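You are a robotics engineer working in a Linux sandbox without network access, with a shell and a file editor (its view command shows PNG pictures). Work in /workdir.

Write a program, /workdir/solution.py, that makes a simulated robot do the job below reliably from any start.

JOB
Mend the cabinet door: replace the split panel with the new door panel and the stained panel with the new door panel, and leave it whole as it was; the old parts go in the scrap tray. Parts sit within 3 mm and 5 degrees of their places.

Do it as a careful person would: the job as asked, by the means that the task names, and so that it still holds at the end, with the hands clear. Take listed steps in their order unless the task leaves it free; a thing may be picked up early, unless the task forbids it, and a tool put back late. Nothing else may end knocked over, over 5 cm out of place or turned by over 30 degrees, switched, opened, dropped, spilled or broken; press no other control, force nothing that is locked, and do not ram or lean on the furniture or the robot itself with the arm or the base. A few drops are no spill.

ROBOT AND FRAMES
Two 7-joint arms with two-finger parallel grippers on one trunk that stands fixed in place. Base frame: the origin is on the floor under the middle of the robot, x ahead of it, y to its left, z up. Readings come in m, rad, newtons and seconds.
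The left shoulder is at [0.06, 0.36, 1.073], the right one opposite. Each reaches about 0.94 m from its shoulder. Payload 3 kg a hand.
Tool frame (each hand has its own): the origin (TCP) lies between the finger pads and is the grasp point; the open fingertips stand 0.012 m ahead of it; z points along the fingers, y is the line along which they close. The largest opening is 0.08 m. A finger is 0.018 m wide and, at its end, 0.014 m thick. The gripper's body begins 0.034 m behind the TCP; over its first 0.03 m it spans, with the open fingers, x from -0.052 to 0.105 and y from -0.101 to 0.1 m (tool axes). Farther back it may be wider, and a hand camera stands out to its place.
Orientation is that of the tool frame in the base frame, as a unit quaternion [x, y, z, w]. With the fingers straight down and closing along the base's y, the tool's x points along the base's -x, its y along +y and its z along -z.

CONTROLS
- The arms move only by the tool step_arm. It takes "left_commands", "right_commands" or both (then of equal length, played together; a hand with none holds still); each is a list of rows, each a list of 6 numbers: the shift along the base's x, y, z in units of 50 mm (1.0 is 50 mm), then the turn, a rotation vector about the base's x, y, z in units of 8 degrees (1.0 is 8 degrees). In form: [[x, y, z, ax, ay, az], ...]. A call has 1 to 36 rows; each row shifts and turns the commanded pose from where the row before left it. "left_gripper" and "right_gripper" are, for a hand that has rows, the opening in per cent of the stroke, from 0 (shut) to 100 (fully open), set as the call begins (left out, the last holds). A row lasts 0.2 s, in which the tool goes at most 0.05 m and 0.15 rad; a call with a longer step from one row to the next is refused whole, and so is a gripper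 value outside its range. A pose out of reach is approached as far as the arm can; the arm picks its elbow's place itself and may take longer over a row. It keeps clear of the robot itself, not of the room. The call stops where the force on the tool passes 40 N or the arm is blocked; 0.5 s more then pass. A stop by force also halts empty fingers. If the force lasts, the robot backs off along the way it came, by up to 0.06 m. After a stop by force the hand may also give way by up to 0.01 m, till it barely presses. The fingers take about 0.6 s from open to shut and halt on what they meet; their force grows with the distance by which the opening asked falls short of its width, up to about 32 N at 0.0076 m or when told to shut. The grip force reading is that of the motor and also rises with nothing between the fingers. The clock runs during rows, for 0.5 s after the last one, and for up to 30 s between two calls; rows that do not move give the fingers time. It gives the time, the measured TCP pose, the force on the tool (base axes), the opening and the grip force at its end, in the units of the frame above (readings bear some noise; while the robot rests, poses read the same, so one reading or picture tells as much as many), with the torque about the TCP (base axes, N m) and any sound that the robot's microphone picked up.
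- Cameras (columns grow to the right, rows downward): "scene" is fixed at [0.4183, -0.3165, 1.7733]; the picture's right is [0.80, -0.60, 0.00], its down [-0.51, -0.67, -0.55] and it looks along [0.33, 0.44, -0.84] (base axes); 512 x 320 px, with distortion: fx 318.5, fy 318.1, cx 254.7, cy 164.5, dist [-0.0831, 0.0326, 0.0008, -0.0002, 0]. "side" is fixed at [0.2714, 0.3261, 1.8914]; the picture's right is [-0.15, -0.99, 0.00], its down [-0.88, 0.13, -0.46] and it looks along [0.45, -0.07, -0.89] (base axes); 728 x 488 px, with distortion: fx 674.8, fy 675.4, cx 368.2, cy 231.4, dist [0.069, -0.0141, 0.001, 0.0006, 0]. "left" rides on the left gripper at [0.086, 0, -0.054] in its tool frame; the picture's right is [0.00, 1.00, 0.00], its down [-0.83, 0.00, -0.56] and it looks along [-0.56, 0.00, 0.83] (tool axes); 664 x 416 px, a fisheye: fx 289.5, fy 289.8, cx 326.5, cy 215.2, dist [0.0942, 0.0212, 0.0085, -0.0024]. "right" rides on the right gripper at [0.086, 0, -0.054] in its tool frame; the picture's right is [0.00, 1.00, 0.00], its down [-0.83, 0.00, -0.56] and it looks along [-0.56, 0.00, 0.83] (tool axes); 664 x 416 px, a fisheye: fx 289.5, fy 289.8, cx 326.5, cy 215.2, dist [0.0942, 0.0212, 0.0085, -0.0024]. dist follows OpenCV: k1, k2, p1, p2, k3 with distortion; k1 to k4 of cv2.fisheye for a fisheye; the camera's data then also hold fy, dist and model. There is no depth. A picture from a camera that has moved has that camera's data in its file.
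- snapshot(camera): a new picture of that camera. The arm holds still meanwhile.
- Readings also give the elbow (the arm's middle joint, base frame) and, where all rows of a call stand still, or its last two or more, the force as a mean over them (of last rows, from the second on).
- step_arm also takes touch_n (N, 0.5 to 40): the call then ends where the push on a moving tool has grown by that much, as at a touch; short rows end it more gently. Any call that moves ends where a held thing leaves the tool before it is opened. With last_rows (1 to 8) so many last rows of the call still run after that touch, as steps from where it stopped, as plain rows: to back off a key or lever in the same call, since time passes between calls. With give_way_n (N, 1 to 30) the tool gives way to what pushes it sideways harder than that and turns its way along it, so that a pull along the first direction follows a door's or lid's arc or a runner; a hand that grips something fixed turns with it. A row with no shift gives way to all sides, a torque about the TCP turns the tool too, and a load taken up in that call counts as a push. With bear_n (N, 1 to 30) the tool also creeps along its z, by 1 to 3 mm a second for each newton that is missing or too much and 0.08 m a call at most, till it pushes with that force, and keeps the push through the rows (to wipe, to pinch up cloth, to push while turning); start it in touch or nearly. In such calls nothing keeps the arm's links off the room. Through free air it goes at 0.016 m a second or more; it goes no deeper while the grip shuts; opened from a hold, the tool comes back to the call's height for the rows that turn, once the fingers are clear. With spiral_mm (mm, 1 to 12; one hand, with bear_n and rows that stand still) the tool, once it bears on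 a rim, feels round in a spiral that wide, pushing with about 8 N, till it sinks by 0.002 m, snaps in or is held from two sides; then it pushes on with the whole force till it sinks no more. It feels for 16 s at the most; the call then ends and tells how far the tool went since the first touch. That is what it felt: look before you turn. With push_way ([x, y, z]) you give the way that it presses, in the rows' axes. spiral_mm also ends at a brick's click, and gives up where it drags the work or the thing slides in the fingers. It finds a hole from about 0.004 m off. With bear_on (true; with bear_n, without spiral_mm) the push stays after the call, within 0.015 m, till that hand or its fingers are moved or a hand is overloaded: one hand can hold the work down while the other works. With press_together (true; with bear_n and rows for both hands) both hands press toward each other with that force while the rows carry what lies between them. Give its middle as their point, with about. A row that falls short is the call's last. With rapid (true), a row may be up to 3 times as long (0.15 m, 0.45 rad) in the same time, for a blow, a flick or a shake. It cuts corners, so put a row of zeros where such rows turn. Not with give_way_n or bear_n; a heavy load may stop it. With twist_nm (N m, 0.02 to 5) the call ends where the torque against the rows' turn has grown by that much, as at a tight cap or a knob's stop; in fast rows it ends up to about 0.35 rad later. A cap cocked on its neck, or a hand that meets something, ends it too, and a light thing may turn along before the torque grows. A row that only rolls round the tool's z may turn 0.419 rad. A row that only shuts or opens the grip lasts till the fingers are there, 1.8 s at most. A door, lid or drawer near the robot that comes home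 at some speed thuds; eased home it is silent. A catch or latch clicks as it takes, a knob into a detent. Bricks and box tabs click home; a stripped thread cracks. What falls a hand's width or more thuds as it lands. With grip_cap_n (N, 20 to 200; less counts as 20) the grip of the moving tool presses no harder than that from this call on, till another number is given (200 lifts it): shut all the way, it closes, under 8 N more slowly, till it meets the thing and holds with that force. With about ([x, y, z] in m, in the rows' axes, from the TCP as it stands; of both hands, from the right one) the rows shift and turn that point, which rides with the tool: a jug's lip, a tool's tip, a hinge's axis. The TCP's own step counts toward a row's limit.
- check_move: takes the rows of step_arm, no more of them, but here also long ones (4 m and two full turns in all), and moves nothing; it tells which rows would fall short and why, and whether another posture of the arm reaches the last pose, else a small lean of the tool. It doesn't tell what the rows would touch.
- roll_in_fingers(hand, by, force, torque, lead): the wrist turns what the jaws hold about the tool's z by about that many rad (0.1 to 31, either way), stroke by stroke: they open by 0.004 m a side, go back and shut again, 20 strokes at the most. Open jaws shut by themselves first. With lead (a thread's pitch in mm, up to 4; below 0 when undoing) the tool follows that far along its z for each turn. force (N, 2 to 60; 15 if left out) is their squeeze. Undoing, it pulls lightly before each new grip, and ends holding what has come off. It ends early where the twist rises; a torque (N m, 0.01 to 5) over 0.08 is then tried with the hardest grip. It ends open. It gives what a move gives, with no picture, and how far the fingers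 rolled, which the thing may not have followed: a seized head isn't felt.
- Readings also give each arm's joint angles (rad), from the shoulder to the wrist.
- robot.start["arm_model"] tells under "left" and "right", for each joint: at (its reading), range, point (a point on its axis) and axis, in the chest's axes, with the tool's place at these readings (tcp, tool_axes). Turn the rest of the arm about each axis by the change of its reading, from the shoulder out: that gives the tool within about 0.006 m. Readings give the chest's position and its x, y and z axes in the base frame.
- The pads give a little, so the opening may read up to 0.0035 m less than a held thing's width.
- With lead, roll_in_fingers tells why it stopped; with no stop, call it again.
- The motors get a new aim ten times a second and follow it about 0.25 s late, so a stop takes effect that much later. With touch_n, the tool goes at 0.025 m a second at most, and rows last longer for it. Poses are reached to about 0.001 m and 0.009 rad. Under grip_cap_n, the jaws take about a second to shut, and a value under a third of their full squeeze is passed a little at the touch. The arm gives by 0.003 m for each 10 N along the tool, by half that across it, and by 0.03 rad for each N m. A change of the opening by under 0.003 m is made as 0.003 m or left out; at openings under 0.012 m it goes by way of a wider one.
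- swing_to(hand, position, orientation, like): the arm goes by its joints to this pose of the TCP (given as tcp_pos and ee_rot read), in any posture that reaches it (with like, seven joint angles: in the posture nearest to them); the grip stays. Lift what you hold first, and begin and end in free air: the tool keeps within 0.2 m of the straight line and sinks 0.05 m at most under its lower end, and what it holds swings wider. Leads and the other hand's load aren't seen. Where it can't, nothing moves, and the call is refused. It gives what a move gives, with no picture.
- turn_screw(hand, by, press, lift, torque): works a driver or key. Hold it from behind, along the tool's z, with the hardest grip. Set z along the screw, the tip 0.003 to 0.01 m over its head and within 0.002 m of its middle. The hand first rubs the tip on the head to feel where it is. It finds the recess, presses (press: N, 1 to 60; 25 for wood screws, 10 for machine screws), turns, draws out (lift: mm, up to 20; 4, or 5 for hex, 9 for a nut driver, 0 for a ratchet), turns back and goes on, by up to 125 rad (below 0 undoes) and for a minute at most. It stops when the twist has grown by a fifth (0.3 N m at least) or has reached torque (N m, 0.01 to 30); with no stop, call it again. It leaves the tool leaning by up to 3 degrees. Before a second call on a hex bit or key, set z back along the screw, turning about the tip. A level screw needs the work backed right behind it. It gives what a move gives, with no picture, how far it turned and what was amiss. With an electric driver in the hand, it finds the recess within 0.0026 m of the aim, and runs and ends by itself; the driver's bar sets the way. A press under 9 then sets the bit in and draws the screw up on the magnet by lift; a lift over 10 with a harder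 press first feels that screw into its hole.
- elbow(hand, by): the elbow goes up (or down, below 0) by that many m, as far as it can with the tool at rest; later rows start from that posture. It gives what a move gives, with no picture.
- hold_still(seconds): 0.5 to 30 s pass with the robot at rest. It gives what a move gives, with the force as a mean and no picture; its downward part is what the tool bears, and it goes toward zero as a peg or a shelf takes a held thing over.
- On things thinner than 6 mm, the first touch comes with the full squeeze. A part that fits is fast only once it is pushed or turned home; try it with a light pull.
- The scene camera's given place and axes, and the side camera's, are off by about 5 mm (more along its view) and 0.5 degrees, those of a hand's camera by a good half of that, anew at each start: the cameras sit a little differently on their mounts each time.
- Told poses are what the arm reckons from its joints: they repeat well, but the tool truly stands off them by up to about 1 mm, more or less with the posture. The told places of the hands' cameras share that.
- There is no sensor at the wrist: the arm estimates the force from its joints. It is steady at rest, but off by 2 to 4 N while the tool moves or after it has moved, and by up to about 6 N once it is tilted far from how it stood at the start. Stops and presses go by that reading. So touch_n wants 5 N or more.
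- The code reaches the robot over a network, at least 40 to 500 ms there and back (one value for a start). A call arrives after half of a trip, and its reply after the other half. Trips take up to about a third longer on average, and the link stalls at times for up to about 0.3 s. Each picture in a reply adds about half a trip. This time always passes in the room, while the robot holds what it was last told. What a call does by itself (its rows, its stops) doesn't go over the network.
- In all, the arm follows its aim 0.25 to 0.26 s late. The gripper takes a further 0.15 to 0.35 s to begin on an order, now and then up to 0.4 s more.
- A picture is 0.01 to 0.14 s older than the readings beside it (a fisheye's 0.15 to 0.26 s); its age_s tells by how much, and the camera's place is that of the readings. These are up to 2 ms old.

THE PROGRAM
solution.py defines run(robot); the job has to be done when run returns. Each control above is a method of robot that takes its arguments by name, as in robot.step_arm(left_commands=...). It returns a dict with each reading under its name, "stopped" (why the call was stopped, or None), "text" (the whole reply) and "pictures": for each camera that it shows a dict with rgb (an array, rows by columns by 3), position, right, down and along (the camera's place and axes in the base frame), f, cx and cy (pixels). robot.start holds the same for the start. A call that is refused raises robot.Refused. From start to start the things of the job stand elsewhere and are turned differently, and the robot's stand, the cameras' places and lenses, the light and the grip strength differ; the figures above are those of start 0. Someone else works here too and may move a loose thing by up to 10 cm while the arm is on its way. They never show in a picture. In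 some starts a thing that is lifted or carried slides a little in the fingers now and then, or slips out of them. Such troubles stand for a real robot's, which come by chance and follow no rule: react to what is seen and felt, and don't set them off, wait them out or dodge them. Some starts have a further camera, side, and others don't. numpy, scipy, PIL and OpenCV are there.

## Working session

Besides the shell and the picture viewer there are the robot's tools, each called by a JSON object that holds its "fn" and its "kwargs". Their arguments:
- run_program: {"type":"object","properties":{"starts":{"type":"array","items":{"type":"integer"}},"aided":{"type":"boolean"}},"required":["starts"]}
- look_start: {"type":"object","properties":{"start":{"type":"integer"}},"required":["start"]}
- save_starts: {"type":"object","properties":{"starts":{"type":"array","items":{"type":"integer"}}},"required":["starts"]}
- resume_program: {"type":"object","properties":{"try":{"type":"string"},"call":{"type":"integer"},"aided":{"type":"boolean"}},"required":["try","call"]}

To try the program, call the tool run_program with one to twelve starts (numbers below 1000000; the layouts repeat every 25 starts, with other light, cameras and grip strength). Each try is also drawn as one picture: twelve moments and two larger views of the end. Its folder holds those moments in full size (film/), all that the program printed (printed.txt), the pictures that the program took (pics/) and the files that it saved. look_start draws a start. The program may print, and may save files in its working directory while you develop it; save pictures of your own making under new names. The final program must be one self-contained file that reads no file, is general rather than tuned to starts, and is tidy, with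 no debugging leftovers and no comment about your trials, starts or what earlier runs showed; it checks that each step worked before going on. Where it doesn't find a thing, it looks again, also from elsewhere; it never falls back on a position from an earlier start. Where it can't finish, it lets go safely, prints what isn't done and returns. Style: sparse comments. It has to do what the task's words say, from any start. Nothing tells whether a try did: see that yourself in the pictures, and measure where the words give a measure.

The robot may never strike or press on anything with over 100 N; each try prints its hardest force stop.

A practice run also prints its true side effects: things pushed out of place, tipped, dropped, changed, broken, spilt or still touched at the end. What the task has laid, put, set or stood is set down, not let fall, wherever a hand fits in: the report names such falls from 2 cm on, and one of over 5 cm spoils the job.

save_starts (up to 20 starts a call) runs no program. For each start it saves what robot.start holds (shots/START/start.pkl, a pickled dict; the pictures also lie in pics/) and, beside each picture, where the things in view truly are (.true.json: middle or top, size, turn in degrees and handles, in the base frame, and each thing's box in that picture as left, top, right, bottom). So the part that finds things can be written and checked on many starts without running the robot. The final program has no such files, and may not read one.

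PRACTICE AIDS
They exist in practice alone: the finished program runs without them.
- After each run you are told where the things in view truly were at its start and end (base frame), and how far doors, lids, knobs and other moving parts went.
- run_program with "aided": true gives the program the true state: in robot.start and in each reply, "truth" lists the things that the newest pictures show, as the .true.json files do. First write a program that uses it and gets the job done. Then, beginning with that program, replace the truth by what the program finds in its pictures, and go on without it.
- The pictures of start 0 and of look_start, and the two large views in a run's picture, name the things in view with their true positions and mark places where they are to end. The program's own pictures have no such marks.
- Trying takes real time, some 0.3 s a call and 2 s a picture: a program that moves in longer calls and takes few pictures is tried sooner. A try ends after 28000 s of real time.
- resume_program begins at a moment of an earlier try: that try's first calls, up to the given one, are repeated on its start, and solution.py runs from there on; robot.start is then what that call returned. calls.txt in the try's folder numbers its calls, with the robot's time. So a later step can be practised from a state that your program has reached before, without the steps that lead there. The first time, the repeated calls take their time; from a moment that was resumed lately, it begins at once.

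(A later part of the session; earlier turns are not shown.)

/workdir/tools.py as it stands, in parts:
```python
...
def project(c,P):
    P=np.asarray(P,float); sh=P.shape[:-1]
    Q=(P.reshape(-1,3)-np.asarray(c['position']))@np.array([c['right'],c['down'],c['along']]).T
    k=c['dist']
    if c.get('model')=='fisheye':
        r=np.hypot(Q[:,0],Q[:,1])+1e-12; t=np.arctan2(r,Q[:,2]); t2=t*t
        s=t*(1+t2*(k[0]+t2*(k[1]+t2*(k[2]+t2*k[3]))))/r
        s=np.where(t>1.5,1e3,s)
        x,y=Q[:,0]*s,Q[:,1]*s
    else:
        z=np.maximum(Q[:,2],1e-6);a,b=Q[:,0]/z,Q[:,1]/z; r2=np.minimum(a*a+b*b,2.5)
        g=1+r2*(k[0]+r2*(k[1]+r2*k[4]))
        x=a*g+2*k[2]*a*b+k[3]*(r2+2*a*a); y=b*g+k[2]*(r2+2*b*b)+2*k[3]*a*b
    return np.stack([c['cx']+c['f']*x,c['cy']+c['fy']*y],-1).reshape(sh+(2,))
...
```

```bash
mkdir -p /workdir/src; cd /workdir; cat > src/a_geom.py <<'E'
"""Mend the panelled cabinet door.

The left arm draws the pegs, lifts the top rail off, swaps the damaged panels and closes
the door again. The right hand serves as a second camera. Every part is located by fitting
its outline to the hand cameras' pictures.
"""
from functools import cached_property
from itertools import product

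import cv2
import numpy as np
from scipy.spatial import ConvexHull
from scipy.spatial.transform import Rotation


class Trouble(Exception):
    """A step that cannot be carried out."""


# ---------------------------------------------------------------- geometry

def shift(x=0.0, y=0.0, z=0.0):
    T = np.eye(4)
    T[:3, 3] = x, y, z
    return T


def turn(axis, degrees):
    T = np.eye(4)
    T[:3, :3] = Rotation.from_euler(axis, degrees, degrees=True).as_matrix()
    return T


def nudge(six):
    T = shift(*six[:3])
    T[:3, :3] = Rotation.from_rotvec(six[3:]).as_matrix()
    return T


def six_of(T):
    return np.r_[T[:3, 3], Rotation.from_matrix(T[:3, :3]).as_rotvec()]


def carry(T, points):
    return np.asarray(points, float) @ T[:3, :3].T + T[:3, 3]


def unit(v):
    return v / (np.linalg.norm(v, axis=-1, keepdims=True) + 1e-12)


def heading(T):
    return np.degrees(np.arctan2(T[1, 0], T[0, 0]))


def apart(A, B):
    """Distance in m and angle in degrees between two poses."""
    d = six_of(inv(A) @ B)
    return np.linalg.norm(d[:3]), np.degrees(np.linalg.norm(d[3:]))


def lattice(*axes):
    return np.array(list(product(*[np.atleast_1d(a) for a in axes])), float)


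inv = np.linalg.inv


class Solid:
    """A convex body of one colour."""

    def __init__(self, corners, colour, spacing=0.004):
        self.corners, self.colour = np.asarray(corners, float), colour
        hull = ConvexHull(self.corners)
        self.planes = np.unique(hull.equations.round(7), axis=0)
        self.middle = self.corners.mean(0)
        self.radius = np.linalg.norm(self.corners - self.middle, axis=1).max()
        rows = []
        for i, others in enumerate(hull.neighbors):
            for j in others[others > i]:
                m, n = hull.equations[[i, j], :3]
                if m @ n < 0.9999:
                    a, b = self.corners[np.intersect1d(hull.simplices[i], hull.simplices[j])]
                    count = int(np.ceil(np.linalg.norm(b - a) / spacing))
                    rows += [[a + (b - a) * (k + 0.5) / count, unit(b - a), m, n] for k in range(count)]
        self.edges = np.array(rows)

    def outside(self, points):
        return (points @ self.planes[:, :3].T + self.planes[:, 3]).max(-1)

    def hit(self, origin, rays):
        slope = rays @ self.planes[:, :3].T
        t = -(self.planes[:, :3] @ origin + self.planes[:, 3]) / np.where(slope == 0, 1e-12, slope)
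        enter = np.where(slope < 0, t, 0).max(1)
        return np.where(enter < np.where(slope >= 0, t, np.inf).min(1), enter, np.inf)


def box(x, y, z, colour, spacing=0.004):
    spans = [(-s, s) if np.isscalar(s) else s for s in (x, y, z)]
    return Solid(lattice(*spans), colour, spacing)


def lathe(profile, colour):
    angles = np.arange(12) * np.pi / 6 + np.pi / 12
    return Solid([(x, r * np.cos(a), r * np.sin(a)) for x, r in profile for a in angles], colour, 0.002)


class Thing:
    def __init__(self, solids, pose):
        self.solids, self.pose = solids, pose

    def clearance(self, points):
        local = carry(inv(self.pose), points)
        return min(s.outside(local).min() for s in self.solids)


# The parts' own axes: x through the door (away from the robot), y along it, z up.
SIDES = (1, -1)
PITCH = 0.1013
TABLE_Z = -0.102
RAIL_SEAT = shift(z=0.069)
PANEL_SEATS = [shift(0, k * PITCH, -0.0005) for k in (1, 0, -1)]
PEG_SEATS = [shift(-0.0105, s * 0.159, 0.069) for s in SIDES]
PANEL_HALF = np.array([0.006, 0.043, 0.0545])
PEG_REST = 0.0074

CHEEKS = [(0.0035, 0.0105), (-0.0105, -0.0035)]
FRAME = ([box(c, (s * 0.138, s * 0.18), 0.09, "red") for c in CHEEKS for s in SIDES]
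         + [box(c, (s * 0.0367, s * 0.0647), 0.048, "red") for c in CHEEKS for s in SIDES]
         + [box(c, 0.138, (-0.09, -0.048), "red") for c in CHEEKS]
         + [box(0.0035, (s * 0.145, s * 0.18), (-0.09, 0.048), "red") for s in SIDES]
         + [box(0.0033, (s * 0.0437, s * 0.0577), 0.054, "red") for s in SIDES]
         + [box(0.0035, 0.145, (-0.09, -0.055), "red")])
JIG = ([box(0.052, 0.2, (TABLE_Z, -0.09), "jig", 0.01)]
       + [box(0.048, (s * 0.095, s * 0.2), (-0.09, -0.06), "jig", 0.01) for s in SIDES])
RAIL = ([box(0.0105, 0.138, 0.021, "red")]
        + [box(0.0033, (s * 0.145, s * 0.18), 0.021, "red", 0.003) for s in SIDES]
        + [box(0.0033, 0.145, (-0.014, 0.021), "red")])
PANEL = [box(0.003, 0.043, 0.0545, "pale", 0.003),
         Solid(np.r_[lattice((-0.003, 0.003), (-0.036, 0.036), (-0.0475, 0.0475)),
                     lattice((-0.006, 0.006), (-0.03, 0.03), (-0.0415, 0.0415))], "pale")]
PEG = [lathe([(-0.02, 0.0052), (-0.017, 0.0078), (0, 0.0078)], "brown"),
       lathe([(0, 0.004), (0.0175, 0.004), (0.02, 0.0026)], "brown")]
STAND = [box(x, 0.055, (0, 0.048), "tan") for x in ((-0.055, -0.037), 0.023, (0.037, 0.055))]
STAND_SEATS = [shift(x, 0, 0.0625) for x in (-0.03, 0.03)]
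TRAY = ([box((s * 0.082, s * 0.09), 0.108, (0, 0.035), "tray") for s in SIDES]
        + [box(0.09, (s * 0.1, s * 0.108), (0, 0.035), "tray") for s in SIDES]
        + [box(0.09, 0.108, (0, 0.006), "tray")])
TRAY_FLOOR = 0.006

FINGERS = [[box(0.009, (0, s * 0.009), (-0.008, 0.012), "black", 0.002),
            box(0.0105, (s * 0.009, s * 0.0145), (-0.008, 0.012), "metal"),
            Solid(np.r_[lattice((-0.0105, 0.0105), (s * 0.004, s * 0.0145), -0.008),
                        lattice((-0.0125, 0.0125), (s * 0.012, s * 0.03), -0.034)], "metal")] for s in SIDES]
PALM = [box(0.026, 0.102, (-0.105, -0.034), "metal", 0.008),
        box((-0.052, -0.026), 0.02, (-0.085, -0.044), "metal", 0.008),
        box((0.074, 0.107), 0.014, (-0.085, -0.045), "metal", 0.008),
        box((0.026, 0.074), 0.008, (-0.1, -0.066), "metal", 0.008),
        box(0.048, 0.048, (-0.26, -0.1), "metal", 0.01)]
DOWN = turn("y", 180)


def hand_things(tool, gap):
    return [Thing(f, tool @ shift(y=s * gap / 2)) for f, s in zip(FINGERS, SIDES)] + [Thing(PALM, tool)]


def cast(origin, rays, things):
    """Range and colour of the first solid that each ray meets."""
    ranges, colours = np.full(len(rays), np.inf), np.full(len(rays), "", "U8")
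    for thing in things:
        back = inv(thing.pose)
        start, local = carry(back, origin), rays @ back[:3, :3].T
        for solid in thing.solids:
            towards = solid.middle - start
            near = np.flatnonzero(towards @ towards - (local @ towards) ** 2 < solid.radius ** 2)
            t = solid.hit(start, local[near])
            first = t < ranges[near]
            ranges[near[first]], colours[near[first]] = t[first], solid.colour
    return ranges, colours
E
cat > src/b_vision.py <<'E'


# ---------------------------------------------------------------- pictures

BENCH_RGB = np.array([105.0, 127.0, 102.0])


def above(value, limit, width):
    return np.clip(0.5 + (value - limit) / (2 * width), 0, 1)


def likeness(rgb, colour):
    """How much balanced pixels look like a material, from 0 to 1."""
    r, g, b = np.moveaxis(np.log(rgb + 4), -1, 0)
    rg, gb, light = r - g, g - b, rgb[..., 1] / BENCH_RGB[1]
    if colour == "bench":
        return above(-rg, 0.06, 0.04) * above(gb, 0.07, 0.04)
    if colour == "red":
        return above(rg, 0.37, 0.06) * above(gb + 0.4 * np.minimum(light, 1), 0.53, 0.06)
    if colour == "brown":
        return above(rg, 0.13, 0.06) * above(-gb, -0.40, 0.06) * above(rg - gb, -0.09, 0.05) * above(-light, -0.85, 0.1)
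    if colour == "pale":
        return above(rg, -0.03, 0.04) * above(-rg - gb, -0.5, 0.06) * above(gb, 0.08, 0.05) * above(light, 0.5, 0.1)
    if colour == "tan":
        return above(rg + gb, 0.5, 0.06) * above(-rg, -0.39, 0.05) * above(gb - rg, 0.05, 0.05)
    if colour == "tray":
        return above(rg, -0.07, 0.04) * above(-rg, -0.24, 0.05) * above(light, 0.6, 0.15)
    return above(-light, -0.62, 0.15) * above(-np.hypot(rg, gb), -0.2, 0.06)


class View:
    """A hand camera's picture, with both hands as they stood."""

    def __init__(self, picture, mount, hands, others):
        self.picture, self.mount, self.hands, self.others = picture, mount, hands, others
        self.told = shift(*picture["position"])
        self.told[:3, :3] = Rotation.from_matrix(
            np.column_stack([picture[k] for k in ("right", "down", "along")])).as_matrix()
        raw = cv2.GaussianBlur(np.asarray(picture["rgb"], np.float32), (0, 0), 0.7)
        self.size = np.array(raw.shape[1::-1])
        bench = raw[likeness(raw, "bench") > 0.9]
        gain = BENCH_RGB / np.median(bench, axis=0) if len(bench) > 3000 else np.ones(3)
        self.rgb = raw * gain.astype(np.float32)
        self.maps = {}

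    @property
    def pose(self):
        return self.told @ self.mount.pose

    def _radius(self, angle):
        return angle * np.polyval(np.r_[self.picture["dist"][::-1], 1], angle ** 2)

    def pixels(self, local):
        c = self.picture
        r = np.hypot(local[..., 0], local[..., 1]) + 1e-12
        scale = self._radius(np.minimum(np.arctan2(r, local[..., 2]), 1.5)) / r
        return np.stack([c["cx"] + c["f"] * scale * local[..., 0], c["cy"] + c["fy"] * scale * local[..., 1]], -1)

    def project(self, points):
        return self.pixels(carry(inv(self.pose), points))

    def rays(self, pixels):
        c = self.picture
        xy = (pixels - [c["cx"], c["cy"]]) / [c["f"], c["fy"]]
        table = np.linspace(0, 1.5, 600)
        angle = np.interp(np.linalg.norm(xy, axis=-1), self._radius(table), table)[..., None]
        return np.concatenate([unit(xy) * np.sin(angle), np.cos(angle)], -1) @ self.pose[:3, :3].T

    def covers(self, pixels, margin=0):
        c = self.picture
        return (((pixels > margin) & (pixels < self.size - 1 - margin)).all(-1)
                & (np.linalg.norm(pixels - [c["cx"], c["cy"]], axis=-1) < 1.15 * c["f"]))

    def sample(self, pixels):
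        return cv2.remap(self.rgb, pixels.astype(np.float32), None, cv2.INTER_LINEAR, borderMode=cv2.BORDER_REPLICATE)

    def map(self, colour):
        if colour not in self.maps:
            self.maps[colour] = likeness(self.rgb, colour)
        return self.maps[colour]

    def depth(self, things):
        """Range to the hands and the given things, for each pixel."""
        w, h = self.size
        pixels = lattice(np.arange(1, h, 3), np.arange(1, w, 3))[:, ::-1]
        ranges = cast(self.pose[:3, 3], self.rays(pixels), self.hands + self.others + things)[0]
        coarse = np.minimum(ranges, 9).reshape(len(range(1, h, 3)), -1).astype(np.float32)
        return cv2.resize(cv2.erode(coarse, np.ones((3, 3))), (w, h), interpolation=cv2.INTER_NEAREST)

    def outline(self, thing, scene):
        """Points of a thing's visible outline, in its own axes, with their outward normals in the picture."""
        edges = np.concatenate([s.edges for s in thing.solids])
        eye = carry(inv(thing.pose), self.pose[:3, 3])
        facing = np.einsum("nkj,nj->nk", edges[:, 2:], eye - edges[:, 0]) > 0
        edges = edges[facing[:, 0] != facing[:, 1]]
        at, ahead, out = (self.project(carry(thing.pose, edges[:, 0] + d))
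                          for d in (0, 1e-4 * edges[:, 1], 1e-4 * (edges[:, 2] + edges[:, 3])))
        normals = unit(ahead - at)[:, ::-1] * [1, -1]
        normals *= np.sign(np.sum(normals * (out - at), 1))[:, None]
        keep = self.covers(at, 4)
        points, at, normals = edges[keep, 0], at[keep], normals[keep]
        things = [t for t in self.hands + self.others + scene if t is not thing] + [thing]
        rays = self.rays(np.r_[at - 1.5 * normals, at + 2 * normals, at + 0.3 * normals])
        ranges, colours = (a.reshape(3, -1) for a in cast(self.pose[:3, 3], rays, things))
        own, reach = thing.solids[0].colour, np.linalg.norm(points - eye, axis=1)
        keep = (colours[0] == own) & (colours[1:] != own).all(0) & (ranges[1:] > reach - 0.003).all(0)
        return points[keep], normals[keep]

    def borders(self, pixels, normals, colour, reach):
        """Where, along each normal, the colour ends; and whether such a place was found."""
        steps = np.arange(-reach - 2.5, reach + 2.6, 0.5)
        line = pixels[:, None] + steps[:, None] * normals[:, None]
        aside = 1.2 * normals[:, None, ::-1] * [1, -1]
        rgb = (self.sample(line - aside) + self.sample(line) + self.sample(line + aside)) / 3
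        own = likeness(rgb, colour)
        slope = np.linalg.norm(rgb[:, 2:] - rgb[:, :-2], axis=-1)
        before, peak, after = slope[:, 3:-5], slope[:, 4:-4], slope[:, 5:-3]
        change = np.maximum(own[:, 2:-8], own[:, :-10]) - np.minimum(own[:, 8:-2], own[:, 10:])
        merit = np.minimum(peak / 15, 1) * change * (peak >= before) * (peak > after) * (peak > 3)
        best = (merit * np.exp(-0.7 * (steps[5:-5] / reach) ** 2)).argmax(1)
        a, b, c, merit = (m[np.arange(len(best)), best] for m in (before, peak, after, merit))
        return steps[5:-5][best] + 0.25 * np.clip((a - c) / (a - 2 * b + c - 1e-9), -1, 1), merit > 0.15


def fit(pairs, free, scene, reaches=(8, 5, 3, 2, 2)):
    """Move the free things (and camera mounts) till the outlines match the pictures.

    pairs lists (view, thing); free gives each movable a spread (mm and degrees, own axes).
    Returns, for each pair, how many outline points matched and how many were in view.
    """
    movers = list(free)
    first = [m.pose for m in movers]
    spread = np.concatenate([np.array(free[m]) * np.repeat([0.001, np.pi / 180], 3) for m in movers])
    x = np.zeros(len(spread))

    def place(x):
        for mover, pose, six in zip(movers, first, (x * spread).reshape(-1, 6)):
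            mover.pose = pose @ nudge(six)

    for reach in reaches:
        marks, tally = [], []
        for view, thing in pairs:
            points, normals = view.outline(thing, scene)
            if len(points):
                at = view.project(carry(thing.pose, points))
                offsets, found = view.borders(at, normals, thing.solids[0].colour, reach)
                marks.append((view, thing, points[found], normals[found], (np.sum(at * normals, 1) + offsets)[found]))
            tally.append((np.sum(found & (abs(offsets) < 1.2)) if len(points) else 0, len(points)))
        if not marks:
            break

        def misses(x):
            place(x)
            return np.concatenate([np.sum(v.project(carry(t.pose, p)) * n, 1) - goal for v, t, p, n, goal in marks])

        miss = misses(x)
        slopes = np.column_stack([(misses(x + d) - miss) / 0.01 if s else 0 * miss
                                  for d, s in zip(0.01 * np.eye(len(x)), spread)])
        step = np.zeros(len(x))
        for scale in (reach, reach / 2, reach / 3, reach / 4):
            weighted = slopes.T / (1 + ((miss + slopes @ step) / scale) ** 2) ** 2 / 2
            step = -np.linalg.solve(weighted @ slopes + np.eye(len(x)), weighted @ miss + x)
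        x = x + step
        place(x)
    return np.array(tally)


def agreement(views, depths, pattern, places):
    """How well the pictures bear a pattern out at each place (x, y, z, heading), from -1 to 1.

    A pattern lists (points, colour, sign): the points should, or should not, show that colour.
    """
    cos, sin = np.cos(np.radians(places[:, 3:])), np.sin(np.radians(places[:, 3:]))
    scores = []
    for points, colour, sign in pattern:
        x, y, z = points.T
        world = np.stack([cos * x - sin * y, sin * x + cos * y, 0 * cos + z], -1) + places[:, None, :3]
        total, count = 0, 0.15 * len(points)
        for view, depth in zip(views, depths):
            pixels = view.project(world)
            u, v = np.moveaxis(np.clip(pixels.round(), 0, view.size - 1).astype(int), -1, 0)
            seen = view.covers(pixels) & (np.linalg.norm(world - view.pose[:3, 3], axis=-1) < depth[v, u])
            total = total + (seen * (2 * view.map(colour)[v, u] - 1)).sum(1)
            count = count + seen.sum(1)
        scores.append(sign * total / count)
    return (np.mean(scores, 0) + np.min(scores, 0)) / 2


def search(views, scene, pattern, places, steps, count=1):
    """The best few distinct places for a pattern, as (score, pose), refined from a coarse list."""
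    depths = [v.depth(scene) for v in views]
    scores = np.concatenate([agreement(views, depths, pattern, part)
                             for part in np.array_split(places, len(places) // 3000 + 1)])
    around = np.unique(lattice(*[(-1, 0, 1)] * 4) * steps, axis=0)
    found = []
    for _ in range(count + 3):
        place = places[scores.argmax()]
        scores[(abs(places - place) <= 1.5 * np.array(steps) + 1e-6).all(1)] = -2
        for scale in (1, 0.6, 0.6, 0.3, 0.3, 0.15):
            trial = agreement(views, depths, pattern, place + scale * around)
            best = around[trial > trial.max() - 1e-3]
            place = place + scale * best.mean(0)
        found.append((trial.max(), shift(*place[:3]) @ turn("z", place[3])))
    return sorted(found, key=lambda f: -f[0])[:count]
E
cat > src/c_arm.py <<'E'


# ---------------------------------------------------------------- arms

class Arm:
    def __init__(self, cell, name):
        self.cell, self.name = cell, name
        self.aim = self.pose
        self.mount = Thing([], np.eye(4))

    def read(self, key):
        return np.array(self.cell.reply[f"{self.name}_{key}"], float)

    @property
    def pose(self):
        T = shift(*self.read("tcp_pos"))
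        T[:3, :3] = Rotation.from_quat(self.read("ee_rot")).as_matrix()
        return T

    @property
    def gap(self):
        return float(self.read("finger_gap"))

    @property
    def force(self):
        return self.read("contact_force")

    def rows(self, start, goal, pace, ease):
        way = goal[:3, 3] - start[:3, 3]
        spin = Rotation.from_matrix(goal[:3, :3] @ start[:3, :3].T).as_rotvec()
        need = max(np.linalg.norm(way) / pace, np.linalg.norm(spin) / 0.13, 1e-6)
        shares = np.ones(int(np.ceil(need - 1e-9)))
        if ease and need > 1.5:
            shares = np.r_[0.4, np.ones(int(np.ceil(need - 0.6))), 0.4]
        return np.outer(shares / shares.sum(), np.r_[way / 0.05, np.degrees(spin) / 8])

    def move(self, *goals, pace=0.04, opening=None, wait=0, **options):
        """Go through the goals at pace m a row. True if nothing stopped the arm."""
        legs = [self.rows(a, b, pace, pace > 0.01) for a, b in zip((self.aim,) + goals, goals)]
        rows = np.concatenate(legs + [np.zeros((wait, 6))])
        if opening is not None:
            options[f"{self.name}_gripper"] = float(np.clip(opening / 0.08 * 100, 0, 100))
        for part in np.array_split(rows, (len(rows) + 35) // 36):
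            self.cell.call("step_arm", **{f"{self.name}_commands": part.tolist()}, **options)
            if self.cell.reply["stopped"]:
                self.aim = self.pose
                return False
        self.aim = goals[-1] if goals else self.aim
        return True

    def travel(self, *goals, **options):
        """A move through free air, which has to arrive."""
        for _ in range(3):
            if not self.move(*goals, **options):
                return False
            distance, angle = apart(self.pose, self.aim)
            if distance < 0.0015 and angle < 0.6:
                return True
            self.aim, goals = self.pose, goals[-1:]
        return distance < 0.004 and angle < 2

    def grip(self, opening):
        self.move(opening=opening, wait=4)
        return self.gap

    def look(self):
        picture = self.cell.call("snapshot", camera=self.name)["pictures"][self.name]
        return self.view(picture)

    def view(self, picture):
        other = self.cell.right if self is self.cell.left else self.cell.left
        return View(picture, self.mount, hand_things(self.pose, self.gap), hand_things(other.pose, other.gap))


class Cell:
    def __init__(self, robot):
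        self.robot, self.reply = robot, robot.start
        self.left, self.right = Arm(self, "left"), Arm(self, "right")

    def call(self, control, **arguments):
        self.reply = getattr(self.robot, control)(**arguments)
        return self.reply
E
cat > src/dbg.py <<'E'


# ---- development only
import pickle as _pk, sys as _sys, os as _os
_LOG = []
_call = Cell.call
def _dbg_call(self, control, **a):
    r = _call(self, control, **a)
    fr = _sys._getframe(1); names = []
    while fr and len(names) < 6:
        n = fr.f_code.co_name
        if n not in ('call', 'run', '<listcomp>'): names.append('%s:%d' % (n, fr.f_lineno) if len(names) else n)
        if n == 'run': break
        fr = fr.f_back
    e = dict(r); e['where'] = names; e['control'] = control; e['args'] = a
    e['mounts'] = (self.left.mount.pose.copy(), self.right.mount.pose.copy())
    with open('log.pkl', 'ab') as f: _pk.dump(e, f)
    _LOG.append(1)
    if control != 'snapshot':
        h = 'right' if 'right_commands' in a or a.get('hand') == 'right' else 'left'
        extra = [l[:110] for l in r['text'].split('\n') if not l.startswith(('left', 'right', 'chest', 'clock', 'stops so'))]
        print('#%d %.0fs' % (len(_LOG), r['clock']), '<'.join(names[1:4]), h[0], r[h + '_tcp_pos'], 'F', r[h + '_contact_force'], 'g', r[h + '_finger_gap'], *extra)
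    return r
Cell.call = _dbg_call
E
cat > src/t_survey.py <<'E'


def run(robot):
    cell = Cell(robot); L, R = cell.left, cell.right
    yc = [t for t in robot.start['truth'] if t['name'] == 'door rail'][0]['centre'][1]
    D = shift(0.71, yc, 0.842)
    R.travel(shift(0.42, -0.2, 1.12) @ turn('z', 20) @ turn('y', -20) @ DOWN); R.look()
    L.travel(D @ shift(-0.13, 0, 0.2) @ DOWN); L.look()
    L.travel(D @ shift(-0.05, -0.08, 0.17) @ turn('z', 70) @ DOWN, opening=0.03); L.look()
    L.travel(D @ shift(-0.11, 0, 0.14) @ turn('y', -30) @ DOWN, opening=0.08); L.look()
    L.travel(D @ shift(-0.05, 0.08, 0.17) @ turn('z', -70) @ DOWN, opening=0.03); L.look()
    L.travel(D @ shift(-0.03, 0.3, 0.17) @ DOWN, opening=0.08); L.look()
    L.travel(D @ shift(0, 0, 0.17) @ turn('z', -90) @ DOWN); L.look()
    R.travel(D @ shift(-0.19, -0.11, 0.24) @ turn('z', 22) @ turn('y', -42) @ DOWN); R.look()
    print(cell.reply['text'])
E
cat > build.sh <<'E'
#!/bin/bash
# build.sh part... : concatenate src parts into solution.py
cd /workdir/src; cat "$@" > ../solution.py; python3 -m py_compile ../solution.py
E
chmod +x build.sh; ./build.sh a_geom.py b_vision.py c_arm.py dbg.py t_survey.py
```

```text
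(no output)
```

{"fn": "run_program", "kwargs": {"starts": [4,19], "aided": true}}

```text
start 4: the program crashed; ended at 3 s after 2 calls; force stops 0; side effects: none; picture: runs/009_start4/film.png
truly, at the start (base frame, m): door rail middle [0.71, 0.24, 0.911], turned -90.0 degrees; door panel middle [0.631, 0.537, 0.802], turned -119.0 degrees; door panel middle [0.684, 0.509, 0.802], turned -119.0 degrees; door panel middle [0.71, 0.139, 0.841], turned -90.0 degrees; walnut peg middle [0.7, 0.399, 0.911], turned -90.0 degrees; walnut peg middle [0.7, 0.081, 0.911], turned -90.0 degrees; split panel middle [0.71, 0.341, 0.841], turned -90.0 degrees; stained panel middle [0.71, 0.24, 0.841], turned -90.0 degrees; scrap tray inside top [0.745, -0.09, 0.746], turned -82.0 degrees
truly, at the end (base frame, m): door rail middle [0.71, 0.24, 0.911], turned -90.0 degrees; door panel middle [0.631, 0.537, 0.802], turned -119.0 degrees; door panel middle [0.684, 0.509, 0.802], turned -119.0 degrees; door panel middle [0.71, 0.139, 0.841], turned -90.0 degrees; walnut peg middle [0.7, 0.399, 0.911], turned -90.0 degrees; walnut peg middle [0.7, 0.081, 0.911], turned -90.0 degrees; split panel middle [0.71, 0.341, 0.841], turned -90.0 degrees; stained panel middle [0.71, 0.24, 0.841], turned -90.0 degrees; scrap tray inside top [0.745, -0.09, 0.746], turned -82.0 degrees
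#1 2s travel:437 r [0.4196, -0.2008, 1.1203] F [1.4, 2.2, 0.0] g 0.0801
Traceback (most recent call last):
  File "solution.py", line 496, in run
    R.travel(shift(0.42, -0.2, 1.12) @ turn('z', 20) @ turn('y', -20) @ DOWN); R.look()
                                                                               ~~~~~~^^
  File "solution.py", line 451, in look
    return self.view(picture)
           ~~~~~~~~~^^^^^^^^^
  File "solution.py", line 455, in view
    return View(picture, self.mount, hand_things(self.pose, self.gap), hand_things(other.pose, other.gap))
                                                 ^^^^^^^^^
  File "solution.py", line 399, in pose
    T = shift(*self.read("tcp_pos"))
               ~~~~~~~~~^^^^^^^^^^^
  File "solution.py", line 395, in read
    return np.array(self.cell.reply[f"{self.name}_{key}"], float)
                    ~~~~~~~~~~~~~~~^^^^^^^^^^^^^^^^^^^^^^
KeyError: 'right_tcp_pos'

start 19: the program crashed; ended at 2 s after 2 calls; force stops 0; side effects: none; picture: runs/009_start19/film.png
truly, at the start (base frame, m): door rail middle [0.71, 0.34, 0.911], turned -90.0 degrees; door panel middle [0.678, 0.665, 0.802], turned -109.0 degrees; door panel middle [0.735, 0.646, 0.802], turned -109.0 degrees; door panel middle [0.71, 0.239, 0.841], turned -90.0 degrees; walnut peg middle [0.7, 0.499, 0.911], turned -90.0 degrees; walnut peg middle [0.7, 0.181, 0.911], turned -90.0 degrees; split panel middle [0.71, 0.441, 0.841], turned -90.0 degrees; stained panel middle [0.71, 0.34, 0.841], turned -90.0 degrees; scrap tray inside top [0.676, -0.033, 0.746], turned -99.0 degrees; scrap tray middle [0.676, -0.033, 0.757], turned -99.0 degrees; panelled door frame middle [0.71, 0.34, 0.842], turned -90.0 degrees
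truly, at the end (base frame, m): door rail middle [0.71, 0.34, 0.911], turned -90.0 degrees; door panel middle [0.678, 0.665, 0.802], turned -109.0 degrees; door panel middle [0.735, 0.646, 0.802], turned -109.0 degrees; door panel middle [0.71, 0.239, 0.841], turned -90.0 degrees; walnut peg middle [0.7, 0.499, 0.911], turned -90.0 degrees; walnut peg middle [0.7, 0.181, 0.911], turned -90.0 degrees; split panel middle [0.71, 0.441, 0.841], turned -90.0 degrees; stained panel middle [0.71, 0.34, 0.841], turned -90.0 degrees; scrap tray inside top [0.676, -0.033, 0.746], turned -99.0 degrees; panelled door frame middle [0.71, 0.34, 0.842], turned -90.0 degrees
#1 2s travel:437 r [0.4193, -0.1998, 1.1202] F [1.4, 0.6, -1.1] g 0.08
Traceback (most recent call last):
  File "solution.py", line 496, in run
    R.travel(shift(0.42, -0.2, 1.12) @ turn('z', 20) @ turn('y', -20) @ DOWN); R.look()
                                                                               ~~~~~~^^
  File "solution.py", line 451, in look
    return self.view(picture)
           ~~~~~~~~~^^^^^^^^^
  File "solution.py", line 455, in view
    return View(picture, self.mount, hand_things(self.pose, self.gap), hand_things(other.pose, other.gap))
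                                                 ^^^^^^^^^
  File "solution.py", line 399, in pose
    T = shift(*self.read("tcp_pos"))
               ~~~~~~~~~^^^^^^^^^^^
  File "solution.py", line 395, in read
    return np.array(self.cell.reply[f"{self.name}_{key}"], float)
                    ~~~~~~~~~~~~~~~^^^^^^^^^^^^^^^^^^^^^^
KeyError: 'right_tcp_pos'
```

```bash
cd /workdir; python3 - <<'E'
s=open('src/c_arm.py').read()
s=s.replace('self.reply = getattr(self.robot, control)(**arguments)','self.reply = {**self.reply, **getattr(self.robot, control)(**arguments)}')
open('src/c_arm.py','w').write(s)
s=open('src/dbg.py').read()
s=s.replace("_LOG = []","_LOG = []\ndef note(*a):\n    with open('log.txt', 'a') as f: print(*a, file=f)\n")
s=s.replace("        print('#%d","        note('#%d")
open('src/dbg.py','w').write(s)
s=open('src/t_survey.py').read()
s=s.replace("print(cell","note(cell")
open('src/t_survey.py','w').write(s)
E
./build.sh a_geom.py b_vision.py c_arm.py dbg.py t_survey.py
```

```text
(no output)
```

{"fn": "run_program", "kwargs": {"starts": [4,19,8,22,9,13,17,0], "aided": true}}

```text
start 4: the program ran to its end; ended at 28 s after 16 calls; force stops 0; side effects: none; picture: runs/010_start4/film.png
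truly, at the start (base frame, m): door rail middle [0.71, 0.24, 0.911], turned -90.0 degrees; door panel middle [0.631, 0.537, 0.802], turned -119.0 degrees; door panel middle [0.684, 0.509, 0.802], turned -119.0 degrees; door panel middle [0.71, 0.139, 0.841], turned -90.0 degrees; walnut peg middle [0.7, 0.399, 0.911], turned -90.0 degrees; walnut peg middle [0.7, 0.081, 0.911], turned -90.0 degrees; split panel middle [0.71, 0.341, 0.841], turned -90.0 degrees; stained panel middle [0.71, 0.24, 0.841], turned -90.0 degrees; scrap tray inside top [0.745, -0.09, 0.746], turned -82.0 degrees
truly, at the end (base frame, m): door rail middle [0.71, 0.24, 0.911], turned -90.0 degrees; door panel middle [0.631, 0.537, 0.802], turned -119.0 degrees; door panel middle [0.684, 0.509, 0.802], turned -119.0 degrees; door panel middle [0.71, 0.139, 0.841], turned -90.0 degrees; walnut peg middle [0.7, 0.399, 0.911], turned -90.0 degrees; walnut peg middle [0.7, 0.081, 0.911], turned -90.0 degrees; split panel middle [0.71, 0.341, 0.841], turned -90.0 degrees; stained panel middle [0.71, 0.24, 0.841], turned -90.0 degrees; scrap tray inside top [0.745, -0.09, 0.746], turned -82.0 degrees; panelled door frame middle [0.71, 0.24, 0.842], turned -90.0 degrees; panel stand middle [0.657, 0.523, 0.764], turned -119.0 degrees; scrap tray middle [0.745, -0.09, 0.757], turned -82.0 degrees

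start 19: the program ran to its end; ended at 25 s after 16 calls; force stops 0; side effects: none; picture: runs/010_start19/film.png
truly, at the start (base frame, m): door rail middle [0.71, 0.34, 0.911], turned -90.0 degrees; door panel middle [0.678, 0.665, 0.802], turned -109.0 degrees; door panel middle [0.735, 0.646, 0.802], turned -109.0 degrees; door panel middle [0.71, 0.239, 0.841], turned -90.0 degrees; walnut peg middle [0.7, 0.499, 0.911], turned -90.0 degrees; walnut peg middle [0.7, 0.181, 0.911], turned -90.0 degrees; split panel middle [0.71, 0.441, 0.841], turned -90.0 degrees; stained panel middle [0.71, 0.34, 0.841], turned -90.0 degrees; scrap tray inside top [0.676, -0.033, 0.746], turned -99.0 degrees; scrap tray middle [0.676, -0.033, 0.757], turned -99.0 degrees; panelled door frame middle [0.71, 0.34, 0.842], turned -90.0 degrees
truly, at the end (base frame, m): door rail middle [0.71, 0.34, 0.911], turned -90.0 degrees; door panel middle [0.678, 0.665, 0.802], turned -109.0 degrees; door panel middle [0.735, 0.646, 0.802], turned -109.0 degrees; door panel middle [0.71, 0.239, 0.841], turned -90.0 degrees; walnut peg middle [0.7, 0.499, 0.911], turned -90.0 degrees; walnut peg middle [0.7, 0.181, 0.911], turned -90.0 degrees; split panel middle [0.71, 0.441, 0.841], turned -90.0 degrees; stained panel middle [0.71, 0.34, 0.841], turned -90.0 degrees; scrap tray inside top [0.676, -0.033, 0.746], turned -99.0 degrees; panelled door frame middle [0.71, 0.34, 0.842], turned -90.0 degrees; panel stand middle [0.707, 0.656, 0.764], turned -109.0 degrees

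start 8: the program ran to its end; ended at 31 s after 16 calls; force stops 0; side effects: none; picture: runs/010_start8/film.png
truly, at the start (base frame, m): door rail middle [0.71, 0.24, 0.911], turned -90.0 degrees; door panel middle [0.792, 0.558, 0.802], turned -111.0 degrees; door panel middle [0.848, 0.536, 0.802], turned -111.0 degrees; door panel middle [0.71, 0.139, 0.841], turned -90.0 degrees; walnut peg middle [0.7, 0.399, 0.911], turned -90.0 degrees; walnut peg middle [0.7, 0.081, 0.911], turned -90.0 degrees; split panel middle [0.71, 0.341, 0.841], turned -90.0 degrees; stained panel middle [0.71, 0.24, 0.841], turned -90.0 degrees; scrap tray inside top [0.732, -0.105, 0.746], turned -77.0 degrees; panelled door frame middle [0.71, 0.24, 0.842], turned -90.0 degrees
truly, at the end (base frame, m): door rail middle [0.71, 0.24, 0.911], turned -90.0 degrees; door panel middle [0.792, 0.558, 0.802], turned -111.0 degrees; door panel middle [0.848, 0.536, 0.802], turned -111.0 degrees; door panel middle [0.71, 0.139, 0.841], turned -90.0 degrees; walnut peg middle [0.7, 0.399, 0.911], turned -90.0 degrees; walnut peg middle [0.7, 0.081, 0.911], turned -90.0 degrees; split panel middle [0.71, 0.341, 0.841], turned -90.0 degrees; stained panel middle [0.71, 0.24, 0.841], turned -90.0 degrees; scrap tray inside top [0.732, -0.105, 0.746], turned -77.0 degrees; panelled door frame middle [0.71, 0.24, 0.842], turned -90.0 degrees; panel stand middle [0.82, 0.547, 0.764], turned -111.0 degrees; scrap tray middle [0.732, -0.105, 0.757], turned -77.0 degrees

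start 22: the program ran to its end; ended at 23 s after 16 calls; force stops 0; side effects: none; picture: runs/010_start22/film.png
truly, at the start (base frame, m): door rail middle [0.71, 0.29, 0.911], turned -90.0 degrees; door panel middle [0.794, 0.544, 0.802], turned -111.0 degrees; door panel middle [0.85, 0.523, 0.802], turned -111.0 degrees; door panel middle [0.71, 0.189, 0.841], turned -90.0 degrees; walnut peg middle [0.7, 0.449, 0.911], turned -90.0 degrees; walnut peg middle [0.7, 0.131, 0.911], turned -90.0 degrees; split panel middle [0.71, 0.391, 0.841], turned -90.0 degrees; stained panel middle [0.71, 0.29, 0.841], turned -90.0 degrees; scrap tray inside top [0.799, -0.072, 0.746], turned -92.0 degrees; panelled door frame middle [0.71, 0.29, 0.842], turned -90.0 degrees
truly, at the end (base frame, m): door rail middle [0.71, 0.29, 0.911], turned -90.0 degrees; door panel middle [0.794, 0.544, 0.802], turned -111.0 degrees; door panel middle [0.85, 0.523, 0.802], turned -111.0 degrees; door panel middle [0.71, 0.189, 0.841], turned -90.0 degrees; walnut peg middle [0.7, 0.449, 0.911], turned -90.0 degrees; walnut peg middle [0.7, 0.131, 0.911], turned -90.0 degrees; split panel middle [0.71, 0.391, 0.841], turned -90.0 degrees; stained panel middle [0.71, 0.29, 0.841], turned -90.0 degrees; scrap tray inside top [0.799, -0.072, 0.746], turned -92.0 degrees; panelled door frame middle [0.71, 0.29, 0.842], turned -90.0 degrees; panel stand middle [0.822, 0.534, 0.764], turned -111.0 degrees

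start 9: the program ran to its end; ended at 25 s after 16 calls; force stops 0; side effects: none; picture: runs/010_start9/film.png
truly, at the start (base frame, m): door rail middle [0.71, 0.24, 0.911], turned -90.0 degrees; door panel middle [0.622, 0.544, 0.802], turned -60.0 degrees; door panel middle [0.674, 0.573, 0.802], turned -60.0 degrees; door panel middle [0.71, 0.139, 0.841], turned -90.0 degrees; walnut peg middle [0.7, 0.399, 0.911], turned -90.0 degrees; walnut peg middle [0.7, 0.081, 0.911], turned -90.0 degrees; split panel middle [0.71, 0.341, 0.841], turned -90.0 degrees; stained panel middle [0.71, 0.24, 0.841], turned -90.0 degrees; scrap tray inside top [0.792, -0.088, 0.746], turned -82.0 degrees; scrap tray middle [0.792, -0.088, 0.757], turned -82.0 degrees; panelled door frame middle [0.71, 0.24, 0.842], turned -90.0 degrees
truly, at the end (base frame, m): door rail middle [0.71, 0.24, 0.911], turned -90.0 degrees; door panel middle [0.622, 0.544, 0.802], turned -60.0 degrees; door panel middle [0.674, 0.573, 0.802], turned -60.0 degrees; door panel middle [0.71, 0.139, 0.841], turned -90.0 degrees; walnut peg middle [0.7, 0.399, 0.911], turned -90.0 degrees; walnut peg middle [0.7, 0.081, 0.911], turned -90.0 degrees; split panel middle [0.71, 0.341, 0.841], turned -90.0 degrees; stained panel middle [0.71, 0.24, 0.841], turned -90.0 degrees; scrap tray inside top [0.792, -0.088, 0.746], turned -82.0 degrees; panelled door frame middle [0.71, 0.24, 0.842], turned -90.0 degrees; panel stand middle [0.648, 0.558, 0.764], turned -60.0 degrees; scrap tray middle [0.792, -0.088, 0.757], turned -82.0 degrees

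start 13: the program ran to its end; ended at 25 s after 16 calls; force stops 0; side effects: none; picture: runs/010_start13/film.png
truly, at the start (base frame, m): door rail middle [0.71, 0.29, 0.911], turned -90.0 degrees; door panel middle [0.658, 0.568, 0.802], turned -88.0 degrees; door panel middle [0.718, 0.571, 0.802], turned -88.0 degrees; door panel middle [0.71, 0.189, 0.841], turned -90.0 degrees; walnut peg middle [0.7, 0.449, 0.911], turned -90.0 degrees; walnut peg middle [0.7, 0.131, 0.911], turned -90.0 degrees; split panel middle [0.71, 0.391, 0.841], turned -90.0 degrees; stained panel middle [0.71, 0.29, 0.841], turned -90.0 degrees; scrap tray inside top [0.666, -0.094, 0.746], turned -91.0 degrees; scrap tray middle [0.666, -0.094, 0.757], turned -91.0 degrees; panelled door frame middle [0.71, 0.29, 0.842], turned -90.0 degrees; leaflet middle [0.973, 0.035, 0.873], turned -78.0 degrees
truly, at the end (base frame, m): door rail middle [0.71, 0.29, 0.911], turned -90.0 degrees; door panel middle [0.658, 0.568, 0.802], turned -88.0 degrees; door panel middle [0.718, 0.571, 0.802], turned -88.0 degrees; door panel middle [0.71, 0.189, 0.841], turned -90.0 degrees; walnut peg middle [0.7, 0.449, 0.911], turned -90.0 degrees; walnut peg middle [0.7, 0.131, 0.911], turned -90.0 degrees; split panel middle [0.71, 0.391, 0.841], turned -90.0 degrees; stained panel middle [0.71, 0.29, 0.841], turned -90.0 degrees; scrap tray inside top [0.666, -0.094, 0.746], turned -91.0 degrees; panelled door frame middle [0.71, 0.29, 0.842], turned -90.0 degrees; panel stand middle [0.688, 0.57, 0.764], turned -88.0 degrees; leaflet middle [0.973, 0.035, 0.873], turned -78.0 degrees

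start 17: the program ran to its end; ended at 25 s after 16 calls; force stops 0; side effects: none; picture: runs/010_start17/film.png
truly, at the start (base frame, m): door rail middle [0.71, 0.29, 0.911], turned -90.0 degrees; door panel middle [0.681, 0.605, 0.802], turned -127.0 degrees; door panel middle [0.729, 0.569, 0.802], turned -127.0 degrees; door panel middle [0.71, 0.189, 0.841], turned -90.0 degrees; walnut peg middle [0.7, 0.449, 0.911], turned -90.0 degrees; walnut peg middle [0.7, 0.131, 0.911], turned -90.0 degrees; split panel middle [0.71, 0.391, 0.841], turned -90.0 degrees; stained panel middle [0.71, 0.29, 0.841], turned -90.0 degrees; scrap tray inside top [0.697, -0.032, 0.746], turned -89.0 degrees; panelled door frame middle [0.71, 0.29, 0.842], turned -90.0 degrees; panel stand middle [0.705, 0.587, 0.764], turned -127.0 degrees; scrap tray middle [0.697, -0.032, 0.757], turned -89.0 degrees
truly, at the end (base frame, m): door rail middle [0.71, 0.29, 0.911], turned -90.0 degrees; door panel middle [0.681, 0.605, 0.802], turned -127.0 degrees; door panel middle [0.729, 0.569, 0.802], turned -127.0 degrees; door panel middle [0.71, 0.189, 0.841], turned -90.0 degrees; walnut peg middle [0.7, 0.449, 0.911], turned -90.0 degrees; walnut peg middle [0.7, 0.131, 0.911], turned -90.0 degrees; split panel middle [0.71, 0.391, 0.841], turned -90.0 degrees; stained panel middle [0.71, 0.29, 0.841], turned -90.0 degrees; scrap tray inside top [0.697, -0.032, 0.746], turned -89.0 degrees; panelled door frame middle [0.71, 0.29, 0.842], turned -90.0 degrees; panel stand middle [0.705, 0.587, 0.764], turned -127.0 degrees; scrap tray middle [0.697, -0.032, 0.757], turned -89.0 degrees; leaflet middle [0.981, 0.009, 0.873], turned -87.0 degrees

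start 0: the program ran to its end; ended at 27 s after 17 calls; force stops 0; side effects: none; picture: runs/010_start0/film.png
truly, at the start (base frame, m): door rail middle [0.71, 0.29, 0.911], turned -90.0 degrees; door panel middle [0.708, 0.621, 0.802], turned -108.0 degrees; door panel middle [0.765, 0.603, 0.802], turned -108.0 degrees; door panel middle [0.71, 0.189, 0.841], turned -90.0 degrees; walnut peg middle [0.7, 0.449, 0.911], turned -90.0 degrees; walnut peg middle [0.7, 0.131, 0.911], turned -90.0 degrees; split panel middle [0.71, 0.391, 0.841], turned -90.0 degrees; stained panel middle [0.71, 0.29, 0.841], turned -90.0 degrees; scrap tray inside top [0.727, -0.075, 0.746], turned -102.0 degrees; panelled door frame middle [0.71, 0.29, 0.842], turned -90.0 degrees; panel stand middle [0.737, 0.612, 0.764], turned -108.0 degrees
truly, at the end (base frame, m): door rail middle [0.71, 0.29, 0.911], turned -90.0 degrees; door panel middle [0.708, 0.621, 0.802], turned -108.0 degrees; door panel middle [0.765, 0.603, 0.802], turned -108.0 degrees; door panel middle [0.71, 0.189, 0.841], turned -90.0 degrees; walnut peg middle [0.7, 0.449, 0.911], turned -90.0 degrees; walnut peg middle [0.7, 0.131, 0.911], turned -90.0 degrees; split panel middle [0.71, 0.391, 0.841], turned -90.0 degrees; stained panel middle [0.71, 0.29, 0.841], turned -90.0 degrees; scrap tray inside top [0.727, -0.075, 0.746], turned -102.0 degrees; panelled door frame middle [0.71, 0.29, 0.842], turned -90.0 degrees; panel stand middle [0.737, 0.612, 0.764], turned -108.0 degrees
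```

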